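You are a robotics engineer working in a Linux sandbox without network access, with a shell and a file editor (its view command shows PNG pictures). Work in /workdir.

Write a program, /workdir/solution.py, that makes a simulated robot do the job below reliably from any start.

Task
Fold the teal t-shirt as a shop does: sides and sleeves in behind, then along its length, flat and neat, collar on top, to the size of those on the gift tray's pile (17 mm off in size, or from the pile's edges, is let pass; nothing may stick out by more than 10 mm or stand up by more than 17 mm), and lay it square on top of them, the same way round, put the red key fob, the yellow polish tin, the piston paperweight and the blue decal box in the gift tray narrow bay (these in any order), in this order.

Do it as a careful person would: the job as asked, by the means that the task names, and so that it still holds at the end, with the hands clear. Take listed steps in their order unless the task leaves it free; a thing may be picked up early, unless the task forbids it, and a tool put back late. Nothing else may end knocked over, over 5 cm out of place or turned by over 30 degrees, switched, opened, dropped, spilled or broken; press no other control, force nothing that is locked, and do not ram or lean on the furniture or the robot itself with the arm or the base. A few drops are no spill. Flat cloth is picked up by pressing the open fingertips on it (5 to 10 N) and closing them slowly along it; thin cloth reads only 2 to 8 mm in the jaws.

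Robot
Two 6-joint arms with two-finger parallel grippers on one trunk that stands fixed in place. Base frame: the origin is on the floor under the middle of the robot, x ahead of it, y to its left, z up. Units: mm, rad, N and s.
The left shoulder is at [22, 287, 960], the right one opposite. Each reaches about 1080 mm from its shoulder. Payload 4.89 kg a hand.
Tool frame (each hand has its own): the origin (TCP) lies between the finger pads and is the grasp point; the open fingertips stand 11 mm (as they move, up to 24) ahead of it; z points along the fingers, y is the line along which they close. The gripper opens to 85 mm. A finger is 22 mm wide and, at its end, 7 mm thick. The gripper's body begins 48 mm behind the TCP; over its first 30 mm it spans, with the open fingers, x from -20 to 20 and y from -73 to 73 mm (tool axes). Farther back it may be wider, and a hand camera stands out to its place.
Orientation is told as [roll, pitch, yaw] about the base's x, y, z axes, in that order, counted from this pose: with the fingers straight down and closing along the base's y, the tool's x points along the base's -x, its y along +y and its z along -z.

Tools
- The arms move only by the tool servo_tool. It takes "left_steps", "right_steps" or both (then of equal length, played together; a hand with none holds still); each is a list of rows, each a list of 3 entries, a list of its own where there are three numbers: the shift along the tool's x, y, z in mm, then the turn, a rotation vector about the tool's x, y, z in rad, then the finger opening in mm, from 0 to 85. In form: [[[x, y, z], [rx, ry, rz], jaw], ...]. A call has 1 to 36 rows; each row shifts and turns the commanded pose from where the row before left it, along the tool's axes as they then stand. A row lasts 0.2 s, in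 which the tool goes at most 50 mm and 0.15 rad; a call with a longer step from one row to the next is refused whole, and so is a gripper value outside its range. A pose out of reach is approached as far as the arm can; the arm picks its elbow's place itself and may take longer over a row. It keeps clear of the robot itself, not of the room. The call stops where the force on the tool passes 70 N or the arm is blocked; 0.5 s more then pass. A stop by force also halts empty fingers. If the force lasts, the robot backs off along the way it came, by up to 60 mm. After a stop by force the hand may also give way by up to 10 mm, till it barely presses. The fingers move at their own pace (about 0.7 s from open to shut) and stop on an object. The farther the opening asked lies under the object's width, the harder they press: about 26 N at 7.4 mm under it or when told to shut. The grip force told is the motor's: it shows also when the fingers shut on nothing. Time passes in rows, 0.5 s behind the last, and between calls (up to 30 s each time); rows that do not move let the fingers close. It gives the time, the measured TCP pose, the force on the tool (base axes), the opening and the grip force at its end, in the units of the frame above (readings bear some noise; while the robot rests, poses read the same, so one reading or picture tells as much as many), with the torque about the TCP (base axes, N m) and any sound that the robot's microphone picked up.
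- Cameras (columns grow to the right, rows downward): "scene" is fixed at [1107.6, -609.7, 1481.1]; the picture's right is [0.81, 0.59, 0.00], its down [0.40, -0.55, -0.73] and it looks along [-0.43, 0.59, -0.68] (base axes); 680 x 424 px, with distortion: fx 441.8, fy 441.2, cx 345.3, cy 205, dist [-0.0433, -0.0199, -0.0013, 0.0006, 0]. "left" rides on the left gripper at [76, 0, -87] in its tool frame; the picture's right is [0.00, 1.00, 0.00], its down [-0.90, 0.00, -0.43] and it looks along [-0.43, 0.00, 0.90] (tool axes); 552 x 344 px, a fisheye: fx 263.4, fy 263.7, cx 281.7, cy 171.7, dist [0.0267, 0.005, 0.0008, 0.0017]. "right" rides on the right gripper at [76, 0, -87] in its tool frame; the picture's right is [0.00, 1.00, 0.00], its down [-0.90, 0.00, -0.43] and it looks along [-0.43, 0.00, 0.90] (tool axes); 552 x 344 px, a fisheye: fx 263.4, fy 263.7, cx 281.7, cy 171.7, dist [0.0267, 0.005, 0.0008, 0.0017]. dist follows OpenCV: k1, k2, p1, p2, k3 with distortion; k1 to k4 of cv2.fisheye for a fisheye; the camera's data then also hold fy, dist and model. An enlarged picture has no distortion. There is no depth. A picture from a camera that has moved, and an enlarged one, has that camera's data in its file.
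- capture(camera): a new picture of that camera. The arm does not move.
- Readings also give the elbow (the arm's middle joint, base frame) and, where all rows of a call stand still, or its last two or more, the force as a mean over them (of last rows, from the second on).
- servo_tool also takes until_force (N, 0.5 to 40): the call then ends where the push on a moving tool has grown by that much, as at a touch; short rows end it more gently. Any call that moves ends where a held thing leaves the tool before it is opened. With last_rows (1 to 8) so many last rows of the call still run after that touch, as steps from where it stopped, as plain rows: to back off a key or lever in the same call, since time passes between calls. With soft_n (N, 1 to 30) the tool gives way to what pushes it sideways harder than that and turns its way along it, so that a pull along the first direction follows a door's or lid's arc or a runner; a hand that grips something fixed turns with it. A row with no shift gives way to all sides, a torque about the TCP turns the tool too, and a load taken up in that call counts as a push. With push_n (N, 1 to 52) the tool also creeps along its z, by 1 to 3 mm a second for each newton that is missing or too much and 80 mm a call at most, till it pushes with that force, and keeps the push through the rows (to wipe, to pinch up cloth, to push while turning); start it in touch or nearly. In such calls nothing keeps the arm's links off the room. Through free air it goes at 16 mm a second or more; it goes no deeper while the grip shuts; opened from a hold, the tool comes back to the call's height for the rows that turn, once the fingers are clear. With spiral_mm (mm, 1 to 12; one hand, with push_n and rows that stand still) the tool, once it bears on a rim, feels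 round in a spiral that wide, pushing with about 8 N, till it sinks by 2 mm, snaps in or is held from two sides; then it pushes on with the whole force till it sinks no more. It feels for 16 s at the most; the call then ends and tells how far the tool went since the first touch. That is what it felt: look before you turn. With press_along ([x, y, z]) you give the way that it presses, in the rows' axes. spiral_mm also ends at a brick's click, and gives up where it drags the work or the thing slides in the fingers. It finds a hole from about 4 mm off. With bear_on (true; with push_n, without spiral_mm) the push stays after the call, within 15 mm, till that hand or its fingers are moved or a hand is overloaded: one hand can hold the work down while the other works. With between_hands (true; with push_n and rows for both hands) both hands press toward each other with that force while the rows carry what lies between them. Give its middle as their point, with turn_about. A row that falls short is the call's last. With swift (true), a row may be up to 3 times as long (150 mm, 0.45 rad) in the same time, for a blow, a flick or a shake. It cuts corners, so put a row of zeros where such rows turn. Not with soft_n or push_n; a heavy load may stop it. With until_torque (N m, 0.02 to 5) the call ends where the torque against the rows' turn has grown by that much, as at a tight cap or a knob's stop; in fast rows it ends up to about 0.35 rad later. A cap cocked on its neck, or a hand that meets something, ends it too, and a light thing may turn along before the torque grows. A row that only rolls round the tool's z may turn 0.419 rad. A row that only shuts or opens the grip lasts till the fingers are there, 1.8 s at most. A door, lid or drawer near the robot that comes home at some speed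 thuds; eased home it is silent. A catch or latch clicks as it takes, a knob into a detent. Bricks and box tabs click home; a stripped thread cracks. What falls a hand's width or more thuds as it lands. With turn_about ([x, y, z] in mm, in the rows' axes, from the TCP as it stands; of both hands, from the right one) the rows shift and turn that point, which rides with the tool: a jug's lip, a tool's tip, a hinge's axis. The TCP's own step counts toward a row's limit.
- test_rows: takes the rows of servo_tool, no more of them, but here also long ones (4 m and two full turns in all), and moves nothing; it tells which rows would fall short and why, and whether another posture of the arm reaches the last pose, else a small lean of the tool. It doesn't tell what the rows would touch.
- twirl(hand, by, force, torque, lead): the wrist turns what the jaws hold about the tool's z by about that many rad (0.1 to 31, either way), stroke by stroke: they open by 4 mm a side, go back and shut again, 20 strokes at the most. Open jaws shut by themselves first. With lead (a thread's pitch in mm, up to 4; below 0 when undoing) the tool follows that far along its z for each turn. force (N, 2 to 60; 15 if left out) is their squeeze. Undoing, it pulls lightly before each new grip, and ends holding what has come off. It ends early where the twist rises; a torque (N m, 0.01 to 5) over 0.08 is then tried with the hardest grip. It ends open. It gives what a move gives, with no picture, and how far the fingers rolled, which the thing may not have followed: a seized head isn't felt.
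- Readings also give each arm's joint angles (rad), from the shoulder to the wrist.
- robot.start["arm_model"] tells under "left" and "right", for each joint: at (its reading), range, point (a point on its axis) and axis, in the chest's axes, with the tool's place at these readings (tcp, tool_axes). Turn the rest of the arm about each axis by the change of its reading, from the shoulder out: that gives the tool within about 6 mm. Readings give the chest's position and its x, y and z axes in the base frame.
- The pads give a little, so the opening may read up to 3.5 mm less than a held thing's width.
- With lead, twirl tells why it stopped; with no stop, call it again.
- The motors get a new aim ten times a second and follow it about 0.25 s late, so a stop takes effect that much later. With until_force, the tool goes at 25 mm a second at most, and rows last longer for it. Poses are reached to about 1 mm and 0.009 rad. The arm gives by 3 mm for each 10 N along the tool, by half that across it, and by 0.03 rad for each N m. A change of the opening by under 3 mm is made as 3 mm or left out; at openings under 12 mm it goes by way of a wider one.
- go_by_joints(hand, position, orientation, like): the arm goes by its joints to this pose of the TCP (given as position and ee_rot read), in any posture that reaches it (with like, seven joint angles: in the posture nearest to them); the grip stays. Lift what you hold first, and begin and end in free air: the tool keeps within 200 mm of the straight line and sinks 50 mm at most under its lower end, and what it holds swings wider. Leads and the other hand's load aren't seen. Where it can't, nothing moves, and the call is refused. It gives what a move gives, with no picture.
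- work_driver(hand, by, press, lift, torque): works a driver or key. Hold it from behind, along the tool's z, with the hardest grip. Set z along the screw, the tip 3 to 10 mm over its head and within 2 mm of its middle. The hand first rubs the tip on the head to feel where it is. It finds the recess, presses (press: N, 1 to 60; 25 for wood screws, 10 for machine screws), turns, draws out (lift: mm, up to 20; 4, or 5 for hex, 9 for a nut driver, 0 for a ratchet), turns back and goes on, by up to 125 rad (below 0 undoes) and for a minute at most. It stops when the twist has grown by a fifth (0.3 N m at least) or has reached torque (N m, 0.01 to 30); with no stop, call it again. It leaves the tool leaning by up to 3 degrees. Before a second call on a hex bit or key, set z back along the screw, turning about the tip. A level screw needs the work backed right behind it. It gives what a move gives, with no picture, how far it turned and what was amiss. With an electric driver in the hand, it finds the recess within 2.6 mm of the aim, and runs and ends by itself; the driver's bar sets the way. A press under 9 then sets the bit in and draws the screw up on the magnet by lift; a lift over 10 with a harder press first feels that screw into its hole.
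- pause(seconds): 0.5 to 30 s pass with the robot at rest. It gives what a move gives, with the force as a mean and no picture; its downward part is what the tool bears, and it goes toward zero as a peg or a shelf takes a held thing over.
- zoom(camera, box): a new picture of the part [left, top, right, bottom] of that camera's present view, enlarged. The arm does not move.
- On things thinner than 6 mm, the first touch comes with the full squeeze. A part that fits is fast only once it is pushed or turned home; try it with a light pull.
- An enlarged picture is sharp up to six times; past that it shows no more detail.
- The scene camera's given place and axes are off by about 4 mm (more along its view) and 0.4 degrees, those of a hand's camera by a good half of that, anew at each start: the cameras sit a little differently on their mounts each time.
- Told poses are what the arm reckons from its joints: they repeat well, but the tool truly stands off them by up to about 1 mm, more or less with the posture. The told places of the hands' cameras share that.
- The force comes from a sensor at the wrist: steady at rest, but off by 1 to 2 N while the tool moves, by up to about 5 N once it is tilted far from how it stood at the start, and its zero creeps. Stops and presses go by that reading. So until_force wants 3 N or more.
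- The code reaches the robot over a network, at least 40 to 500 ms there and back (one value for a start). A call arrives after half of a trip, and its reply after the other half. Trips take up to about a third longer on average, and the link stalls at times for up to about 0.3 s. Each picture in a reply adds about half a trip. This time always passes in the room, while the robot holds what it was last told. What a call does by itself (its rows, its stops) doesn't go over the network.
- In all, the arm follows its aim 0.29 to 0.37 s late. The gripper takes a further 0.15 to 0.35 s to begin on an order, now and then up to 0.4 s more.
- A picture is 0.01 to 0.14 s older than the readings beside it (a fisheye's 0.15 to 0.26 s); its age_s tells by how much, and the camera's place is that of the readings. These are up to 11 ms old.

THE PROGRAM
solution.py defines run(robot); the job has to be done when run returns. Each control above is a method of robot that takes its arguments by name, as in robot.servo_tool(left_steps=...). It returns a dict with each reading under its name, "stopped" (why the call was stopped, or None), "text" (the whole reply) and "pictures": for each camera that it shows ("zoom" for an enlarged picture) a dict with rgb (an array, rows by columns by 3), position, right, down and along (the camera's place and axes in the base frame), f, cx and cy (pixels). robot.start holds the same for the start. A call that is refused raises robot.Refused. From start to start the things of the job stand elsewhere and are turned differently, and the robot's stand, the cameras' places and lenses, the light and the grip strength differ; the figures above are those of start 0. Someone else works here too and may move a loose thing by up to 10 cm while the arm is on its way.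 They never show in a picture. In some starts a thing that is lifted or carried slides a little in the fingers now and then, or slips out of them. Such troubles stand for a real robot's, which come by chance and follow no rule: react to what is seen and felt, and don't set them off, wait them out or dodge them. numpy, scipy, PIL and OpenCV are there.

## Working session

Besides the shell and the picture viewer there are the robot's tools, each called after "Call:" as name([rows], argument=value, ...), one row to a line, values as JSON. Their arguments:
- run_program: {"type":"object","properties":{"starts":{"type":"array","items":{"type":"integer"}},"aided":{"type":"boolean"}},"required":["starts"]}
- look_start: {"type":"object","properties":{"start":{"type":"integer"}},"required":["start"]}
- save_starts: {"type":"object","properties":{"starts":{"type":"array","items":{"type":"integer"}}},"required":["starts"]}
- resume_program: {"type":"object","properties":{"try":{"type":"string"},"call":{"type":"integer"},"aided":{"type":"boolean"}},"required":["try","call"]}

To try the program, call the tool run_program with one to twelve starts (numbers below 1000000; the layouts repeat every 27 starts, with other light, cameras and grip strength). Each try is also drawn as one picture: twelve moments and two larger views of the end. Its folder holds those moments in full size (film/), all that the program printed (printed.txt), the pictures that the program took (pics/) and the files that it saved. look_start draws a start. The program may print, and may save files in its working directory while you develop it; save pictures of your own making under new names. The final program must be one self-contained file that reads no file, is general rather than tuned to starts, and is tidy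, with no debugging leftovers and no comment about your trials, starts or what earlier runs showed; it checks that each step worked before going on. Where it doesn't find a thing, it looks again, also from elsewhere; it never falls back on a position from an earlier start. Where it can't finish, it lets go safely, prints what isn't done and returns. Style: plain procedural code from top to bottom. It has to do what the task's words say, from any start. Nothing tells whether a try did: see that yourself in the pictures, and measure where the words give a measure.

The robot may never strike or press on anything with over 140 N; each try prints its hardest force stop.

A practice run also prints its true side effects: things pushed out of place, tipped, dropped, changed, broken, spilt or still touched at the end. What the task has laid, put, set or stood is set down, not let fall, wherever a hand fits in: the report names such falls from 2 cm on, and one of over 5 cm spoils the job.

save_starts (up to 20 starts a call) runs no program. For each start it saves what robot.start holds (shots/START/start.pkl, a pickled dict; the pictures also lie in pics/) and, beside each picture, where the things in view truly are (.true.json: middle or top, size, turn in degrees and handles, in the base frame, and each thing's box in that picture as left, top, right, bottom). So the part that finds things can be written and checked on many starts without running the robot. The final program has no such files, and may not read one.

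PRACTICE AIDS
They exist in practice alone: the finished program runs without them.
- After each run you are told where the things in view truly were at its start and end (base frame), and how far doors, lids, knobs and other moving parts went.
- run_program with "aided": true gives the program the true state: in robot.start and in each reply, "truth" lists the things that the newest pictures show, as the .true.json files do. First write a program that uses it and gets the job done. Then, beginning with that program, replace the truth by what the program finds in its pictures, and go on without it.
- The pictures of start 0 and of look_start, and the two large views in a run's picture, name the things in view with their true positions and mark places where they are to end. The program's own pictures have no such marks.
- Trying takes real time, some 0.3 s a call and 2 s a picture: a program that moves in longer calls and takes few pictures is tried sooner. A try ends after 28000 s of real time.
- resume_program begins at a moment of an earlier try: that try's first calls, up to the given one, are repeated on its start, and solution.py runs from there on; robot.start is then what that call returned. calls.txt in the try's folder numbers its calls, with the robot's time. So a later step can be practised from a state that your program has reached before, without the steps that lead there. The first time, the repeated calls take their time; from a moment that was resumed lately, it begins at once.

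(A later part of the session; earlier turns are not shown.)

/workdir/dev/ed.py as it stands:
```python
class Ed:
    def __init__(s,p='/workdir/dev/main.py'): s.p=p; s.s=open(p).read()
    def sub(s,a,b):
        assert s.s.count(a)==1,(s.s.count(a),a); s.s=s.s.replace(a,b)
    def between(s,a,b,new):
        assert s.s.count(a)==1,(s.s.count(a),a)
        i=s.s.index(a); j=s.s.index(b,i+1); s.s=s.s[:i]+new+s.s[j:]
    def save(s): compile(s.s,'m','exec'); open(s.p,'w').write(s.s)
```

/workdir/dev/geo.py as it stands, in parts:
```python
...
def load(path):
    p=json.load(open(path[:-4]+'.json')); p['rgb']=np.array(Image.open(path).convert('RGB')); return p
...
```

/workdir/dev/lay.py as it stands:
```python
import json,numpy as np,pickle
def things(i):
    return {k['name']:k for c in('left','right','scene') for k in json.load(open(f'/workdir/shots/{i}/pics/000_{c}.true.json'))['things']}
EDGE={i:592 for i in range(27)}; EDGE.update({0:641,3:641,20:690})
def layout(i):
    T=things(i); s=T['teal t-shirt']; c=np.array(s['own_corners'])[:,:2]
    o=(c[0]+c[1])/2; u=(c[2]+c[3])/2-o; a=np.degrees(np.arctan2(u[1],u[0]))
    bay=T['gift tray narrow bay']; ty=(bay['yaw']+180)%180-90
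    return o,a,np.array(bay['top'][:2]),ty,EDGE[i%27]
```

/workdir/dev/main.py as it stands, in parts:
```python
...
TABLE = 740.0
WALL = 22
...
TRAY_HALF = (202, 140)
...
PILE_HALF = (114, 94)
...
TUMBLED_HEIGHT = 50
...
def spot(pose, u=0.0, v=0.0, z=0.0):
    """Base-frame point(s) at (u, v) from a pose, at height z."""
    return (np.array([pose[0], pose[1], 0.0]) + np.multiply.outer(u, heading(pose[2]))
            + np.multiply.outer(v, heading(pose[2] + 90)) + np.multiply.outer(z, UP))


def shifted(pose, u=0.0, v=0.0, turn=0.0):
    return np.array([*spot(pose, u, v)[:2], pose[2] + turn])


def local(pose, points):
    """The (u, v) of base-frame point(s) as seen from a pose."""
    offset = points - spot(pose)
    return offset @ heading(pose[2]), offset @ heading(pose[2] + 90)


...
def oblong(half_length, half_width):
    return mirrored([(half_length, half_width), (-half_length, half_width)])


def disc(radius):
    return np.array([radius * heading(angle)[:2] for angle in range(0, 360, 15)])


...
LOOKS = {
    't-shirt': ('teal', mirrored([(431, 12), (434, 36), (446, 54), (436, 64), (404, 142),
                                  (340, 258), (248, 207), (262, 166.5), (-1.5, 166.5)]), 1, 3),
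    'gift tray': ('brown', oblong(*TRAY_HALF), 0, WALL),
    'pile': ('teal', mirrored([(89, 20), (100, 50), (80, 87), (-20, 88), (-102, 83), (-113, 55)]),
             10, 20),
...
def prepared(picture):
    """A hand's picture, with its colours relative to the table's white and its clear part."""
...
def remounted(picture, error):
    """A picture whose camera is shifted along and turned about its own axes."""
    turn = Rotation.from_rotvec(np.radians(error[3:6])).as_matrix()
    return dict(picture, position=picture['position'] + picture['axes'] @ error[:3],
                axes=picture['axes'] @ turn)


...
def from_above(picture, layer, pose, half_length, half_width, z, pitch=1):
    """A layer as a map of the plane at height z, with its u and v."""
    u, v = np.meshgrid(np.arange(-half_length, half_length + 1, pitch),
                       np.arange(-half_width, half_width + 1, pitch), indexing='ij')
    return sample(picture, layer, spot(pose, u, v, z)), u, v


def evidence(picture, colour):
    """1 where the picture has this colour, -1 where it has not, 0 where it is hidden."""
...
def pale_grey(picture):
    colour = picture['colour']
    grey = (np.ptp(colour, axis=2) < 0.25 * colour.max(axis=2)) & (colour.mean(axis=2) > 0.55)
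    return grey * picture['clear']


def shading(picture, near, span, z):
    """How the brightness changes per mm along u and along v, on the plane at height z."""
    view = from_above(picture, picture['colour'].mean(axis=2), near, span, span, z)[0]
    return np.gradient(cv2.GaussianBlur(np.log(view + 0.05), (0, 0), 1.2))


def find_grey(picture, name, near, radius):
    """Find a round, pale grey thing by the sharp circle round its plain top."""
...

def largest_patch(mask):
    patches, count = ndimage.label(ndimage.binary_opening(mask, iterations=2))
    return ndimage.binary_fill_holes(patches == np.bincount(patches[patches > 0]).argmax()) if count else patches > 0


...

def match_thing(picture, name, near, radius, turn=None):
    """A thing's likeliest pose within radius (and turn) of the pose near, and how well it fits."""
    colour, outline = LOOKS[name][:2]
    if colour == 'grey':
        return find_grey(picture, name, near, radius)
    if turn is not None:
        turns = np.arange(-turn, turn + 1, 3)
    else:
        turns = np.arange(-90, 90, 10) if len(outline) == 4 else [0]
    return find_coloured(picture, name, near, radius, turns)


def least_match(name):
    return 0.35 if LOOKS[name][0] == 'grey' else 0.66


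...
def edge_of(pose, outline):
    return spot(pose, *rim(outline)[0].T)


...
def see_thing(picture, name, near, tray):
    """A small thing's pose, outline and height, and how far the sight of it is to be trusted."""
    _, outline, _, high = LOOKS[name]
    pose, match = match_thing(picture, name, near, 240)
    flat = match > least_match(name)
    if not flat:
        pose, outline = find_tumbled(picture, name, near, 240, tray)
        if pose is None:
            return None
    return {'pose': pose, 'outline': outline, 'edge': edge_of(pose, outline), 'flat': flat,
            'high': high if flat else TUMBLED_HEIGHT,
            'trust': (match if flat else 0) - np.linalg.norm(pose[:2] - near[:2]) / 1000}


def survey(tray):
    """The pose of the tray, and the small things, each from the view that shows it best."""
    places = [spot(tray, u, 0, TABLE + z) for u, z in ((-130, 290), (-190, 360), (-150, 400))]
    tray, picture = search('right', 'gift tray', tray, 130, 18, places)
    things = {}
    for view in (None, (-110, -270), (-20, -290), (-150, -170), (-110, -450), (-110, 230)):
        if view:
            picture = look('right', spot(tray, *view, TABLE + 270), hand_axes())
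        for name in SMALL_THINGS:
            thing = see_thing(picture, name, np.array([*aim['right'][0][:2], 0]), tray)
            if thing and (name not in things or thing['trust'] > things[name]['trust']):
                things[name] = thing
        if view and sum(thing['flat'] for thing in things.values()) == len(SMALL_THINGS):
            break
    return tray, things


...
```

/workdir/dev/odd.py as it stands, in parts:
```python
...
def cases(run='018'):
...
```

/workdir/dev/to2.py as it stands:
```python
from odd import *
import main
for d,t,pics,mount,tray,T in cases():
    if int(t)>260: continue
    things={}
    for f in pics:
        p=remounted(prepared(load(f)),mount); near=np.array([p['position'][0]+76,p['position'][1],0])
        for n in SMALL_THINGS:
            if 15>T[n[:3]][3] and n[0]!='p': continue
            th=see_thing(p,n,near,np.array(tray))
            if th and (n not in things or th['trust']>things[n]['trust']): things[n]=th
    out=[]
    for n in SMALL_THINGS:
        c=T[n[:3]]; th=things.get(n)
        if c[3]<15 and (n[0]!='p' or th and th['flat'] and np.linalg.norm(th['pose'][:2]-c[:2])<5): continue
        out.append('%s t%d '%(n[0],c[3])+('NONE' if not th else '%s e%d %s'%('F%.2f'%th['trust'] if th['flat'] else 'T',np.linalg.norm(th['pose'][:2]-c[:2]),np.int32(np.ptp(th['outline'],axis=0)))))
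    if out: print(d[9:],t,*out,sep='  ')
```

View /workdir/dev/o.png

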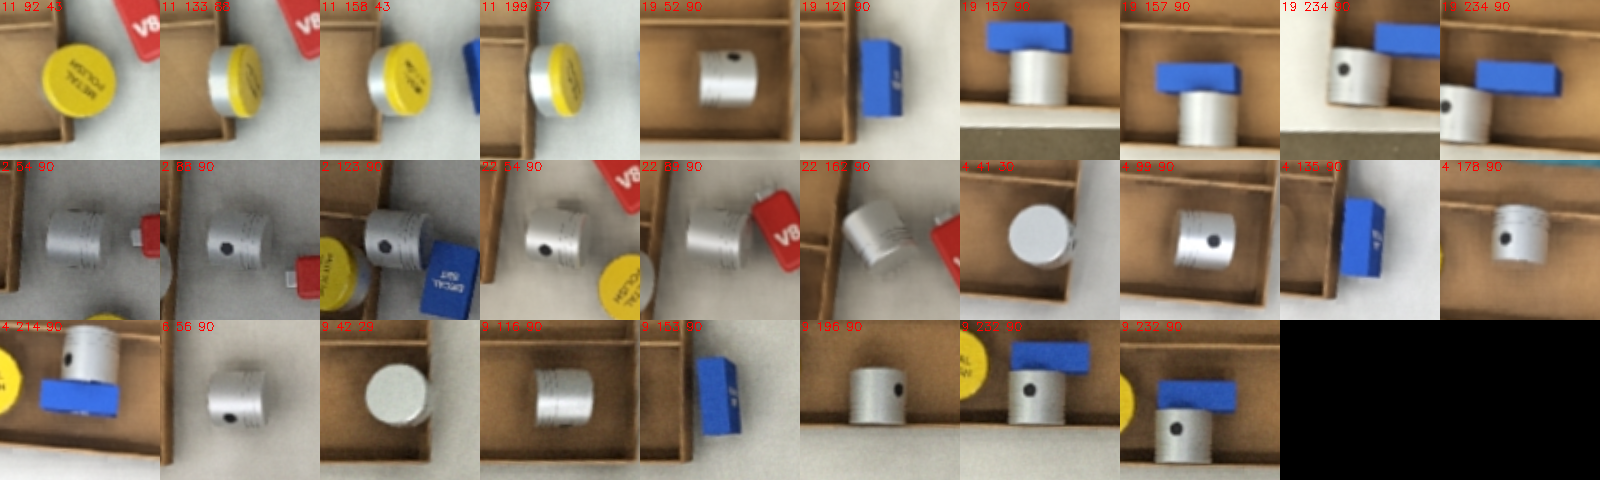

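```bash
cd /workdir/dev; cat > to3.py <<'E'
from odd import *
import pickle,os
if not os.path.exists('/tmp/tp.pkl'):
    D=[]
    for d,t,pics,mount,tray,T in cases():
        c=T['pis']
        if int(t)>260 or c[3]<60 or c[2]<700: continue
        D.append((d[9:],t,[remounted(prepared(load(f)),mount) for f in pics],np.array(tray),c))
    pickle.dump(D,open('/tmp/tp.pkl','wb'))
D=pickle.load(open('/tmp/tp.pkl','rb'))
def score(picture,near,radius,tray,TH,W):
    z=TABLE+26
    grey,u,v=from_above(picture,pale_grey(picture),near,radius,radius,z)
    slopes=shading(picture,near,radius,z)
    rough=np.minimum(np.hypot(*slopes)/TH,1)*(ndimage.minimum_filter(grey,5)>.5)
    along,across=local(tray,spot(near,u,v))
    in_tray=(np.abs(along)<TRAY_HALF[0]-3)&(np.abs(across)<TRAY_HALF[1]-3)
    metal=np.where(in_tray,grey,rough)
    s=ndimage.uniform_filter(metal,W)-.3*ndimage.uniform_filter(metal,2*W)
    b=np.unravel_index(s.argmax(),s.shape)
    return shifted(near,u[b],v[b]),s[b]
for TH,W in ((.025,37),(.04,37),(.06,41)):
  print(TH,W); o=[]
  for k,t,pics,tray,c in D:
    R=[]
    for p in pics:
        near=np.array([p['position'][0]+76,p['position'][1],0]); s,m=score(p,near,200,tray,TH,W)
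        R.append((m-np.linalg.norm(s[:2]-near[:2])/1000,np.linalg.norm(s[:2]-c[:2])))
    b=max(R); f=max([r[0] for r in R if r[1]>30],default=0)
    o.append('%s/%s %.2f e%d f%.2f'%(k,t,b[0],b[1],f))
  print(*o,sep=' | ')
E
time python3 to3.py
```

```text
0.025 37
19/52 0.77 e5 f0.38 | 19/85 0.77 e5 f0.22 | 19/121 0.77 e5 f0.26 | 19/157 0.77 e1 f0.34 | 19/194 0.80 e2 f0.37 | 19/234 0.71 e3 f0.41 | 2/54 0.64 e10 f0.33 | 2/88 0.52 e10 f0.24 | 2/123 0.54 e5 f0.27 | 2/159 0.55 e5 f0.21 | 2/188 0.59 e5 f0.24 | 2/217 0.58 e3 f0.21 | 2/246 0.58 e5 f0.23 | 22/54 0.54 e8 f0.28 | 22/89 0.61 e7 f0.27 | 22/125 0.61 e6 f0.29 | 22/162 0.51 e7 f0.28 | 22/199 0.45 e14 f0.29 | 22/228 0.44 e0 f0.20 | 4/99 0.76 e4 f0.35 | 4/135 0.76 e5 f0.28 | 4/178 0.85 e2 f0.33 | 4/214 0.84 e3 f0.32 | 4/252 0.84 e3 f0.37 | 6/56 0.58 e20 f0.34 | 6/92 0.54 e16 f0.39 | 6/129 0.53 e20 f0.37 | 9/116 0.79 e2 f0.35 | 9/153 0.77 e2 f0.34 | 9/196 0.75 e2 f0.37 | 9/232 0.73 e4 f0.32
0.04 37
19/52 0.77 e5 f0.18 | 19/85 0.77 e5 f0.14 | 19/121 0.77 e5 f0.16 | 19/157 0.78 e1 f0.21 | 19/194 0.80 e2 f0.23 | 19/234 0.72 e3 f0.27 | 2/54 0.54 e10 f0.38 | 2/88 0.43 e10 f0.11 | 2/123 0.45 e5 f0.39 | 2/159 0.46 e5 f0.38 | 2/188 0.49 e5 f0.39 | 2/217 0.48 e5 f0.39 | 2/246 0.47 e6 f0.38 | 22/54 0.46 e9 f0.43 | 22/89 0.53 e7 f0.14 | 22/125 0.52 e6 f0.15 | 22/162 0.43 e184 f0.43 | 22/199 0.43 e185 f0.43 | 22/228 0.43 e184 f0.43 | 4/99 0.76 e4 f0.24 | 4/135 0.76 e5 f0.17 | 4/178 0.85 e2 f0.20 | 4/214 0.84 e3 f0.17 | 4/252 0.84 e3 f0.22 | 6/56 0.49 e11 f0.37 | 6/92 0.43 e9 f0.38 | 6/129 0.43 e7 f0.37 | 9/116 0.79 e2 f0.23 | 9/153 0.77 e2 f0.18 | 9/196 0.76 e2 f0.22 | 9/232 0.74 e4 f0.18
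0.06 41
19/52 0.69 e6 f0.12 | 19/85 0.71 e5 f0.12 | 19/121 0.69 e5 f0.11 | 19/157 0.72 e2 f0.13 | 19/194 0.73 e2 f0.14 | 19/234 0.73 e3 f0.16 | 2/54 0.39 e11 f0.33 | 2/88 0.35 e212 f0.35 | 2/123 0.34 e180 f0.34 | 2/159 0.34 e180 f0.34 | 2/188 0.35 e181 f0.35 | 2/217 0.34 e180 f0.34 | 2/246 0.34 e180 f0.34 | 22/54 0.38 e231 f0.38 | 22/89 0.39 e204 f0.39 | 22/125 0.38 e204 f0.38 | 22/162 0.38 e184 f0.38 | 22/199 0.38 e184 f0.38 | 22/228 0.38 e184 f0.38 | 4/99 0.70 e4 f0.14 | 4/135 0.70 e4 f0.05 | 4/178 0.78 e3 f0.08 | 4/214 0.75 e4 f0.07 | 4/252 0.75 e3 f0.11 | 6/56 0.36 e12 f0.33 | 6/92 0.33 e227 f0.33 | 6/129 0.32 e226 f0.32 | 9/116 0.70 e3 f0.13 | 9/153 0.68 e3 f0.07 | 9/196 0.68 e2 f0.10 | 9/232 0.64 e4 f0.07
real	0m40.201s
user	0m38.604s
sys	0m2.468s
```

```bash
cd /workdir/dev; cat > /tmp/e.py <<'E'
from ed import Ed
e=Ed()
e.between("def largest_patch(mask):","def match_thing(",'''def find_fallen_grey(picture, near, radius, tray):
    """Find a grey thing on its side: by its colour in the tray, by its rough look on the table."""
    grey, u, v = from_above(picture, pale_grey(picture), near, radius, radius, TABLE + WALL + 4)
    slope = np.hypot(*shading(picture, near, radius, TABLE + WALL + 4))
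    rough = np.minimum(slope / 0.028, 1) * (ndimage.minimum_filter(grey, 5) > 0.5)
    along, across = local(tray, spot(near, u, v))
    in_tray = (np.abs(along) < TRAY_HALF[0] - 3) & (np.abs(across) < TRAY_HALF[1] - 3)
    metal = np.where(in_tray, grey, rough)
    score = ndimage.uniform_filter(metal, 37) - 0.3 * ndimage.uniform_filter(metal, 74)
    best = np.unravel_index(score.argmax(), score.shape)
    return shifted(near, u[best], v[best]), disc(25), score[best] - 0.48


def largest_patch(mask):
    patches = ndimage.label(ndimage.binary_opening(mask, iterations=2))[0]
    largest = np.bincount(patches[patches > 0], minlength=2)[1:].argmax() + 1
    return ndimage.binary_fill_holes(patches == largest)


def find_fallen(picture, name, near, radius, tray):
    """The pose and outline of a thing that does not lie flat, and a score above 0 if it is seen."""
    if LOOKS[name][0] == 'grey':
        return find_fallen_grey(picture, near, radius, tray)
    layer = evidence(picture, LOOKS[name][0])
    view, u, v = from_above(picture, layer, near, radius, radius, TABLE + WALL + 4)
    patch = largest_patch(view > 0.3)
    if not 300 < patch.sum() < 3500:
        return None, None, 0
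    middle, sides, angle = cv2.minAreaRect(np.float32([u[patch], v[patch]]).T.copy())
    return shifted(near, *middle, angle), oblong(sides[0] / 2, sides[1] / 2), 0.1


''')
e.between("    flat = match > least_match(name)\n    if not flat:","def survey(",'''    flat = match > least_match(name)
    if not flat:
        pose, outline, match = find_fallen(picture, name, near, 220, tray)
        if match <= 0:
            return None
    return {'pose': pose, 'outline': outline, 'edge': edge_of(pose, outline), 'flat': flat,
            'high': high if flat else TUMBLED_HEIGHT,
            'trust': match + flat - np.linalg.norm(pose[:2] - near[:2]) / 1000}


''')
e.save()
E
python3 - <<'E'
import sys; sys.path.insert(0,'/workdir/dev'); exec(open('/tmp/e.py').read())
E
(python3 to2.py > /tmp/to2.txt &) ; python3 tg.py; sleep 45; cat /tmp/to2.txt
```

```text
115 good [0.0, 0.0, 0.0, 0.0, 0.37, 0.38, 0.46, 0.48, 0.49, 0.5, 0.5, 0.5, 0.51, 0.51, 0.52, 0.53, 0.53, 0.53, 0.54, 0.56, 0.58, 0.58, 0.59, 0.59, 0.6, 0.6, 0.61, 0.61, 0.62, 0.62]
69 bad [0.76, 0.57, 0.28, 0.28, 0.25, 0.24, 0.24, 0.24, 0.22, 0.22, 0.22, 0.21, 0.21, 0.21, 0.21, 0.2, 0.2, 0.2, 0.2, 0.19, 0.19, 0.19, 0.19, 0.19, 0.19, 0.19, 0.18, 0.18, 0.18, 0.18]
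11  92  y t43 F1.87 e2 [53 53]
11  133  y t88 T e1 [49 13]
11  158  y t43 F1.88 e1 [53 53]  b t180 F1.95 e0 [56 34]
11  199  y t87 T e1 [49 13]  b t180 F1.96 e1 [56 34]
13  47  p t0 T e383 [50 50]
13  168  r t27 F1.88 e1 [60 34]
19  52  p t90 T e5 [50 50]
19  85  p t90 T e5 [50 50]  y t180 NONE
19  121  p t90 T e5 [50 50]  y t180 NONE  b t90 F1.72 e5 [56 34]
19  157  p t90 T e1 [50 50]  y t180 NONE  b t90 T e1 [61 22]
19  194  p t90 T e2 [50 50]  y t180 NONE  b t90 T e0 [59 24]  r t22 F1.88 e2 [60 34]
19  234  p t90 T e3 [50 50]  y t180 NONE  b t90 T e1 [64 24]  r t24 F1.89 e3 [60 34]
2  54  p t90 T e10 [50 50]
2  88  p t90 T e10 [50 50]  y t26 F1.88 e8 [53 53]
2  123  p t90 T e5 [50 50]  y t23 F1.91 e2 [53 53]
2  159  p t90 T e5 [50 50]
2  188  p t90 T e5 [50 50]
2  217  p t90 T e5 [50 50]
2  246  p t90 T e5 [50 50]
22  54  p t90 T e8 [50 50]
22  89  p t90 T e7 [50 50]  y t29 F1.88 e3 [53 53]
22  125  p t90 T e6 [50 50]
22  162  p t90 T e7 [50 50]
22  199  p t90 T e3 [50 50]  r t27 F1.91 e4 [60 34]
22  228  p t90 T e0 [50 50]  r t26 F1.91 e5 [60 34]
4  41  p t30 F1.85 e4 [42 42]
4  62  p t30 F1.86 e5 [42 42]
4  99  p t90 T e4 [50 50]
4  135  p t90 T e5 [50 50]  b t90 F1.76 e4 [56 34]
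4  178  p t90 T e2 [50 50]  b t90 F1.70 e5 [56 34]
4  214  p t90 T e3 [50 50]  b t90 T e1 [58 24]
4  252  p t90 T e3 [50 50]  b t90 T e1 [57 24]  r t22 F1.86 e1 [60 34]
6  56  p t90 T e11 [50 50]
6  92  p t90 T e16 [50 50]  y t30 F1.87 e4 [53 53]
6  129  p t90 T e19 [50 50]
9  42  p t29 F1.80 e9 [42 42]
9  63  p t27 F1.80 e7 [42 42]
9  80  p t27 F1.82 e7 [42 42]
9  116  p t90 T e2 [50 50]
9  153  p t90 T e2 [50 50]  b t90 F1.65 e7 [56 34]
9  196  p t90 T e2 [50 50]  b t90 F1.66 e4 [56 34]
9  232  p t90 T e4 [50 50]  b t90 T e3 [58 24]
```

```bash
cd /workdir/dev; cp o.png /tmp/tg.png; cat > /tmp/c.py <<'E'
import sys; sys.path.insert(0,'/workdir/dev')
from odd import *
for d,t,pics,mount,tray,T in cases():
    if d.endswith('t13') and t=='47':
        print(T,tray); ims=[]
        for f in pics:
            p=remounted(prepared(load(f)),mount); near=np.array([p['position'][0]+76,p['position'][1],0])
            print(near.round(),find_grey(p,'piston paperweight',near,240),find_fallen_grey(p,near,220,np.array(tray))[::2]); ims.append(p['rgb'])
        while len(ims)%3: ims.append(ims[0]*0)
        im=np.vstack([np.hstack(ims[i:i+3]) for i in range(0,len(ims),3)])[...,::-1]
        g=cv2.imread('/tmp/tg.png'); g=np.pad(g,((0,0),(0,im.shape[1]-g.shape[1]),(0,0)))
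        cv2.imwrite('o.png',np.vstack([im,g]))
E
python3 /tmp/c.py
```

```text
{'pis': [686.0, -483.0, 759.0, 0], 'yel': [645.0, -287.0, 751.0, 0], 'blu': [920.0, -424.0, 750.0, 0], 'red': [654.0, -385.0, 748.0, 0]} [923.2, -159.7, -7.1]
[ 795. -143.    0.] (array([633.065336, 111.753028,   0.      ]), np.float32(0.0)) (array([ 900.065336, -164.246972,    0.      ]), np.float32(0.029678375))
[ 782. -414.    0.] (array([ 684.865357, -482.647056,    0.      ]), np.float32(0.33468458)) (array([ 651.865357, -338.647056,    0.      ]), np.float32(-0.109855086))
```

View /workdir/dev/o.png

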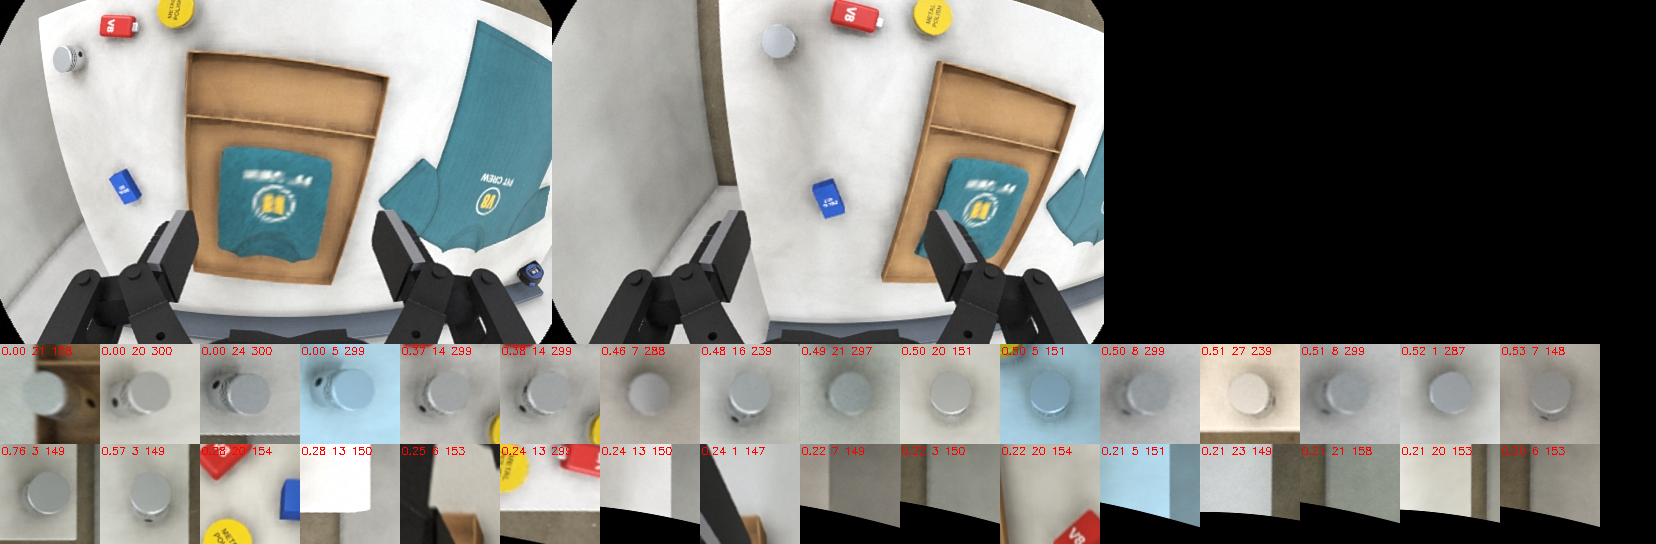

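```bash
cd /workdir/dev; cat > /tmp/e.py <<'E'
from ed import Ed
e=Ed()
e.sub("""    ring = -30 * ndimage.uniform_filter(np.hypot(slope_u, slope_v), size + 2)
""","""    uneven = np.hypot(*(slope - ndimage.uniform_filter(slope, 9) for slope in (slope_u, slope_v)))
    ring = -80 * ndimage.uniform_filter(uneven, size - 2)
""")
e.sub("metal = np.where(in_tray, grey, rough)","metal = np.where(in_tray, grey * (along < 45 - PILE_HALF[0]), rough)")
e.save()
E
PYTHONPATH=. python3 /tmp/e.py; python3 tg.py; cp o.png /tmp/tg.png; python3 /tmp/c.py
```

```text
115 good [0.0, 0.0, 0.0, 0.0, 0.32, 0.32, 0.39, 0.4, 0.41, 0.41, 0.42, 0.42, 0.44, 0.46, 0.47, 0.47, 0.48, 0.49, 0.49, 0.49, 0.49, 0.5, 0.51, 0.54, 0.55, 0.56, 0.57, 0.57, 0.57, 0.58]
69 bad [0.72, 0.54, 0.28, 0.26, 0.24, 0.21, 0.21, 0.21, 0.2, 0.2, 0.2, 0.19, 0.19, 0.19, 0.18, 0.18, 0.17, 0.17, 0.16, 0.16, 0.16, 0.16, 0.16, 0.16, 0.15, 0.15, 0.15, 0.15, 0.15, 0.15]
{'pis': [686.0, -483.0, 759.0, 0], 'yel': [645.0, -287.0, 751.0, 0], 'blu': [920.0, -424.0, 750.0, 0], 'red': [654.0, -385.0, 748.0, 0]} [923.2, -159.7, -7.1]
[ 795. -143.    0.] (array([ 665.065336, -223.246972,    0.      ]), np.float32(0.101344176)) (array([ 663.065336, -327.246972,    0.      ]), np.float32(-0.11354101))
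[ 782. -414.    0.] (array([ 684.865357, -482.647056,    0.      ]), np.float32(0.3985978)) (array([ 651.865357, -338.647056,    0.      ]), np.float32(-0.109855086))
```

View /tmp/tg.png

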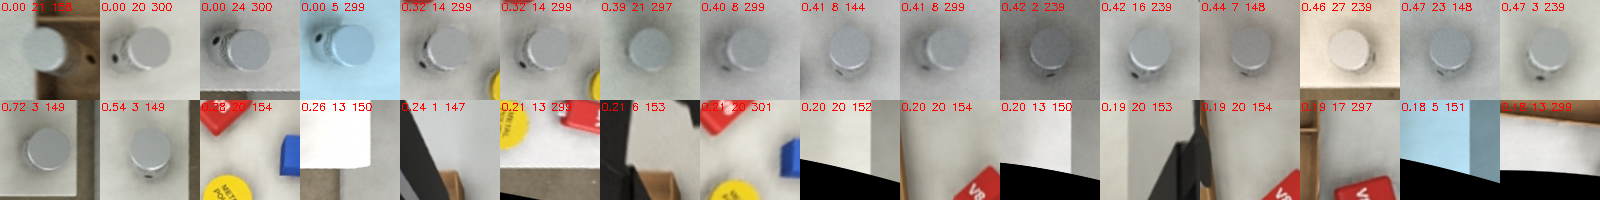

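```bash
cd /workdir/dev; cat > tg2.py <<'E'
import pickle
from odd import *
P=[(k,f,m,cs) for k,f,m,cs in pickle.load(open('/tmp/gp.pkl','rb')) if k!=3]
for d,t,pics,mount,tray,T in cases():
    c=T['pis']
    if int(t)<200:
        for f in pics[:3]: P.append((d,f,mount,[np.array(c[:2])] if c[3]<40 or c[3]>140 else []))
V={}
for k,f,mount,cs in P:
    p=remounted(prepared(load(f)),mount); near=np.array([p['position'][0]+76,p['position'][1],0])
    size=21; span=270
    grey,u,v=from_above(p,pale_grey(p),near,span,span,TABLE+39)
    su,sv=shading(p,near,span,TABLE+39); S=np.hypot(su,sv)
    ok=(ndimage.uniform_filter(grey,size+8)>.95)&(np.maximum(abs(u),abs(v))<240)
    dist=np.min([np.hypot(near[0]+u-c[0],near[1]+v-c[1]) for c in cs]+[u*0+999],axis=0)
    rings={}
    for name,w,th,lo in (('a',2,.01,-.3),('b',3,.006,-.5),('c',3,.01,-.5),('d',2,.005,-1)):
        r=0
        for cos,sin,_ in map(heading,range(0,360,10)):
            cr=np.abs(su*cos+sv*sin)-w*np.abs(sv*cos-su*sin)
            r=r+np.roll(np.clip(cr/th,lo,1),(-round(size*cos),-round(size*sin)),axis=(0,1))/36
        rings[name]=r
    m=ndimage.uniform_filter(S,23)
    pens={'0':0,'30':30*m,'15':15*m,'dz':40*np.maximum(m-.007,0),'dz2':40*np.maximum(m-.011,0)}
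    for rn,r in rings.items():
        for pn,pe in pens.items():
            s=(r-pe)*ok; g,b=V.setdefault((rn,pn),([],[]))
            if (ok&(dist<8)).sum()>60 and np.hypot(u,v)[dist<8].mean()<200: g.append(s[dist<14].max())
            b.append(s[dist>25].max())
for k,(g,b) in V.items(): print(k,len(g),np.round(sorted(g)[:6],2),np.round(np.median(g),2),np.round(sorted(b)[::-1][:5],2))
E
time python3 tg2.py
```

```text
('a', '0') 149 [-0.03 -0.02 -0.02 -0.01 -0.    0.  ] 0.81 [0.75 0.74 0.74 0.7  0.69]
('a', '30') 149 [-0.11 -0.1  -0.09 -0.08 -0.08 -0.08] 0.73 [0.3  0.3  0.3  0.29 0.29]
('a', '15') 149 [-0.07 -0.05 -0.05 -0.05 -0.04 -0.04] 0.76 [0.4  0.37 0.36 0.35 0.34]
('a', 'dz') 149 [-0.03 -0.02 -0.02 -0.01 -0.    0.  ] 0.81 [0.44 0.43 0.41 0.38 0.38]
('a', 'dz2') 149 [-0.03 -0.02 -0.02 -0.01 -0.    0.  ] 0.81 [0.44 0.43 0.41 0.39 0.38]
('b', '0') 149 [-0.14 -0.13 -0.11 -0.11 -0.11 -0.1 ] 0.69 [0.48 0.46 0.46 0.43 0.42]
('b', '30') 149 [-0.23 -0.22 -0.22 -0.21 -0.21 -0.2 ] 0.63 [0.26 0.25 0.25 0.22 0.21]
('b', '15') 149 [-0.18 -0.17 -0.16 -0.16 -0.16 -0.15] 0.66 [0.28 0.27 0.27 0.25 0.24]
('b', 'dz') 149 [-0.14 -0.13 -0.11 -0.11 -0.11 -0.1 ] 0.69 [0.32 0.29 0.29 0.27 0.27]
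('b', 'dz2') 149 [-0.14 -0.13 -0.11 -0.11 -0.11 -0.1 ] 0.69 [0.32 0.29 0.29 0.27 0.27]
('c', '0') 149 [-0.15 -0.13 -0.13 -0.13 -0.12 -0.12] 0.66 [0.46 0.46 0.44 0.4  0.39]
('c', '30') 149 [-0.24 -0.24 -0.23 -0.23 -0.23 -0.22] 0.59 [0.15 0.15 0.15 0.14 0.12]
('c', '15') 149 [-0.19 -0.18 -0.18 -0.18 -0.17 -0.17] 0.63 [0.17 0.17 0.16 0.15 0.15]
('c', 'dz') 149 [-0.15 -0.13 -0.13 -0.13 -0.12 -0.12] 0.66 [0.2  0.2  0.19 0.18 0.18]
('c', 'dz2') 149 [-0.15 -0.13 -0.13 -0.13 -0.12 -0.12] 0.66 [0.2  0.2  0.19 0.18 0.18]
('d', '0') 149 [-0.12 -0.12 -0.12 -0.12 -0.09 -0.07] 0.8 [0.64 0.64 0.62 0.61 0.59]
('d', '30') 149 [-0.23 -0.22 -0.2  -0.18 -0.18 -0.17] 0.73 [0.46 0.4  0.39 0.39 0.39]
('d', '15') 149 [-0.18 -0.17 -0.16 -0.15 -0.12 -0.12] 0.76 [0.47 0.42 0.42 0.41 0.41]
('d', 'dz') 149 [-0.12 -0.12 -0.12 -0.12 -0.09 -0.07] 0.8 [0.48 0.45 0.45 0.44 0.44]
('d', 'dz2') 149 [-0.12 -0.12 -0.12 -0.12 -0.09 -0.07] 0.8 [0.48 0.45 0.45 0.44 0.44]
real	2m37.418s
user	2m36.622s
sys	0m1.496s
```

```bash
cd /workdir/dev; cat > /tmp/e.py <<'E'
from ed import Ed
e=Ed()
e.between("    uneven = np.hypot(","    ring *= ndimage.uniform_filter(grey",'''    ring = -40 * np.maximum(ndimage.uniform_filter(np.hypot(slope_u, slope_v), size + 2) - 0.01, 0)
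    for cos, sin, _ in map(heading, range(0, 360, 10)):
        outward, sideways = slope_u * cos + slope_v * sin, slope_v * cos - slope_u * sin
        crossing = np.clip((np.abs(outward) - 3 * np.abs(sideways)) / 0.01, -0.5, 1)
        ring += np.roll(crossing, (-round(size * cos), -round(size * sin)), axis=(0, 1)) / 36
''')
e.sub("return 0.35 if LOOKS","return 0.27 if LOOKS")
e.save()
E
PYTHONPATH=. python3 /tmp/e.py; python3 tg.py; cp o.png /tmp/tg.png; python3 /tmp/c.py
```

```text
116 good [0.0, 0.0, 0.0, 0.0, 0.09, 0.21, 0.22, 0.39, 0.39, 0.39, 0.4, 0.41, 0.42, 0.42, 0.43, 0.45, 0.45, 0.45, 0.46, 0.47, 0.47, 0.48, 0.48, 0.49, 0.5, 0.5, 0.51, 0.52, 0.52, 0.52]
68 bad [0.72, 0.44, 0.16, 0.15, 0.15, 0.15, 0.15, 0.15, 0.14, 0.13, 0.13, 0.12, 0.12, 0.11, 0.11, 0.11, 0.11, 0.1, 0.1, 0.1, 0.1, 0.1, 0.1, 0.09, 0.09, 0.09, 0.09, 0.09, 0.09, 0.09]
{'pis': [686.0, -483.0, 759.0, 0], 'yel': [645.0, -287.0, 751.0, 0], 'blu': [920.0, -424.0, 750.0, 0], 'red': [654.0, -385.0, 748.0, 0]} [923.2, -159.7, -7.1]
[ 795. -143.    0.] (array([664.065336, -19.246972,   0.      ]), np.float32(0.06102387)) (array([ 663.065336, -327.246972,    0.      ]), np.float32(-0.11354101))
[ 782. -414.    0.] (array([ 683.865357, -484.647056,    0.      ]), np.float32(0.34473214)) (array([ 651.865357, -338.647056,    0.      ]), np.float32(-0.109855086))
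```

```bash
cd /workdir/dev; python3 fin2.py 017 check_shirt; python3 fin2.py 017 see_strip; cat lay.py; python3 - <<'E'
from lay import *
for i in range(27):
    o,a,B,ty,E=layout(i); print(i,'shirt',np.round(o),round(a),'bay',np.round(B),round(ty),'edge',round(E))
E
```

```text
import json,numpy as np,pickle
def things(i):
    return {k['name']:k for c in('left','right','scene') for k in json.load(open(f'/workdir/shots/{i}/pics/000_{c}.true.json'))['things']}
EDGE={i:592 for i in range(27)}; EDGE.update({0:641,3:641,20:690})
def layout(i):
    T=things(i); s=T['teal t-shirt']; c=np.array(s['own_corners'])[:,:2]
    o=(c[0]+c[1])/2; u=(c[2]+c[3])/2-o; a=np.degrees(np.arctan2(u[1],u[0]))
    bay=T['gift tray narrow bay']; ty=(bay['yaw']+180)%180-90
    return o,a,np.array(bay['top'][:2]),ty,EDGE[i%27]
0 shirt [683. 424.] -6 bay [743. -38.] -6 edge 641
1 shirt [654. 418.] -11 bay [ 691. -116.] 3 edge 592
2 shirt [660. 476.] -11 bay [743. -96.] -3 edge 592
3 shirt [732. 364.] -6 bay [807. -96.] -3 edge 641
4 shirt [668. 464.] -8 bay [764. -30.] -5 edge 592
5 shirt [612. 366.] 1 bay [ 698. -108.] 2 edge 592
6 shirt [644. 518.] 0 bay [763.  61.] 0 edge 592
7 shirt [661. 402.] -4 bay [741. -51.] 0 edge 592
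8 shirt [658. 460.] -6 bay [691.  -1.] 0 edge 592
9 shirt [684. 305.] 10 bay [752. -77.] 0 edge 592
10 shirt [674. 358.] -9 bay [ 723. -160.] 0 edge 592
11 shirt [614. 448.] -3 bay [752. -48.] 4 edge 592
12 shirt [626. 378.] -5 bay [ 741. -123.] 5 edge 592
13 shirt [655. 328.] -9 bay [ 769. -139.] -7 edge 592
14 shirt [654. 418.] -5 bay [695. -23.] -4 edge 592
15 shirt [632. 454.] -1 bay [740. -27.] -6 edge 592
16 shirt [642. 396.] 9 bay [702. -63.] 7 edge 592
17 shirt [634. 404.] 2 bay [776. -53.] 0 edge 592
18 shirt [626. 370.] -1 bay [ 712. -104.] 3 edge 592
19 shirt [644. 406.] -3 bay [670. -82.] 0 edge 592
20 shirt [730. 454.] -3 bay [795. -64.] 6 edge 690
21 shirt [615. 446.] 0 bay [719. -53.] 0 edge 592
22 shirt [648. 404.] 1 bay [742. -48.] -7 edge 592
23 shirt [659. 446.] 6 bay [691.  23.] -3 edge 592
24 shirt [646. 400.] 9 bay [674. -38.] -4 edge 592
25 shirt [608. 386.] 1 bay [748. -32.] -2 edge 592
26 shirt [676. 352.] 14 bay [674. -48.] 0 edge 592
```

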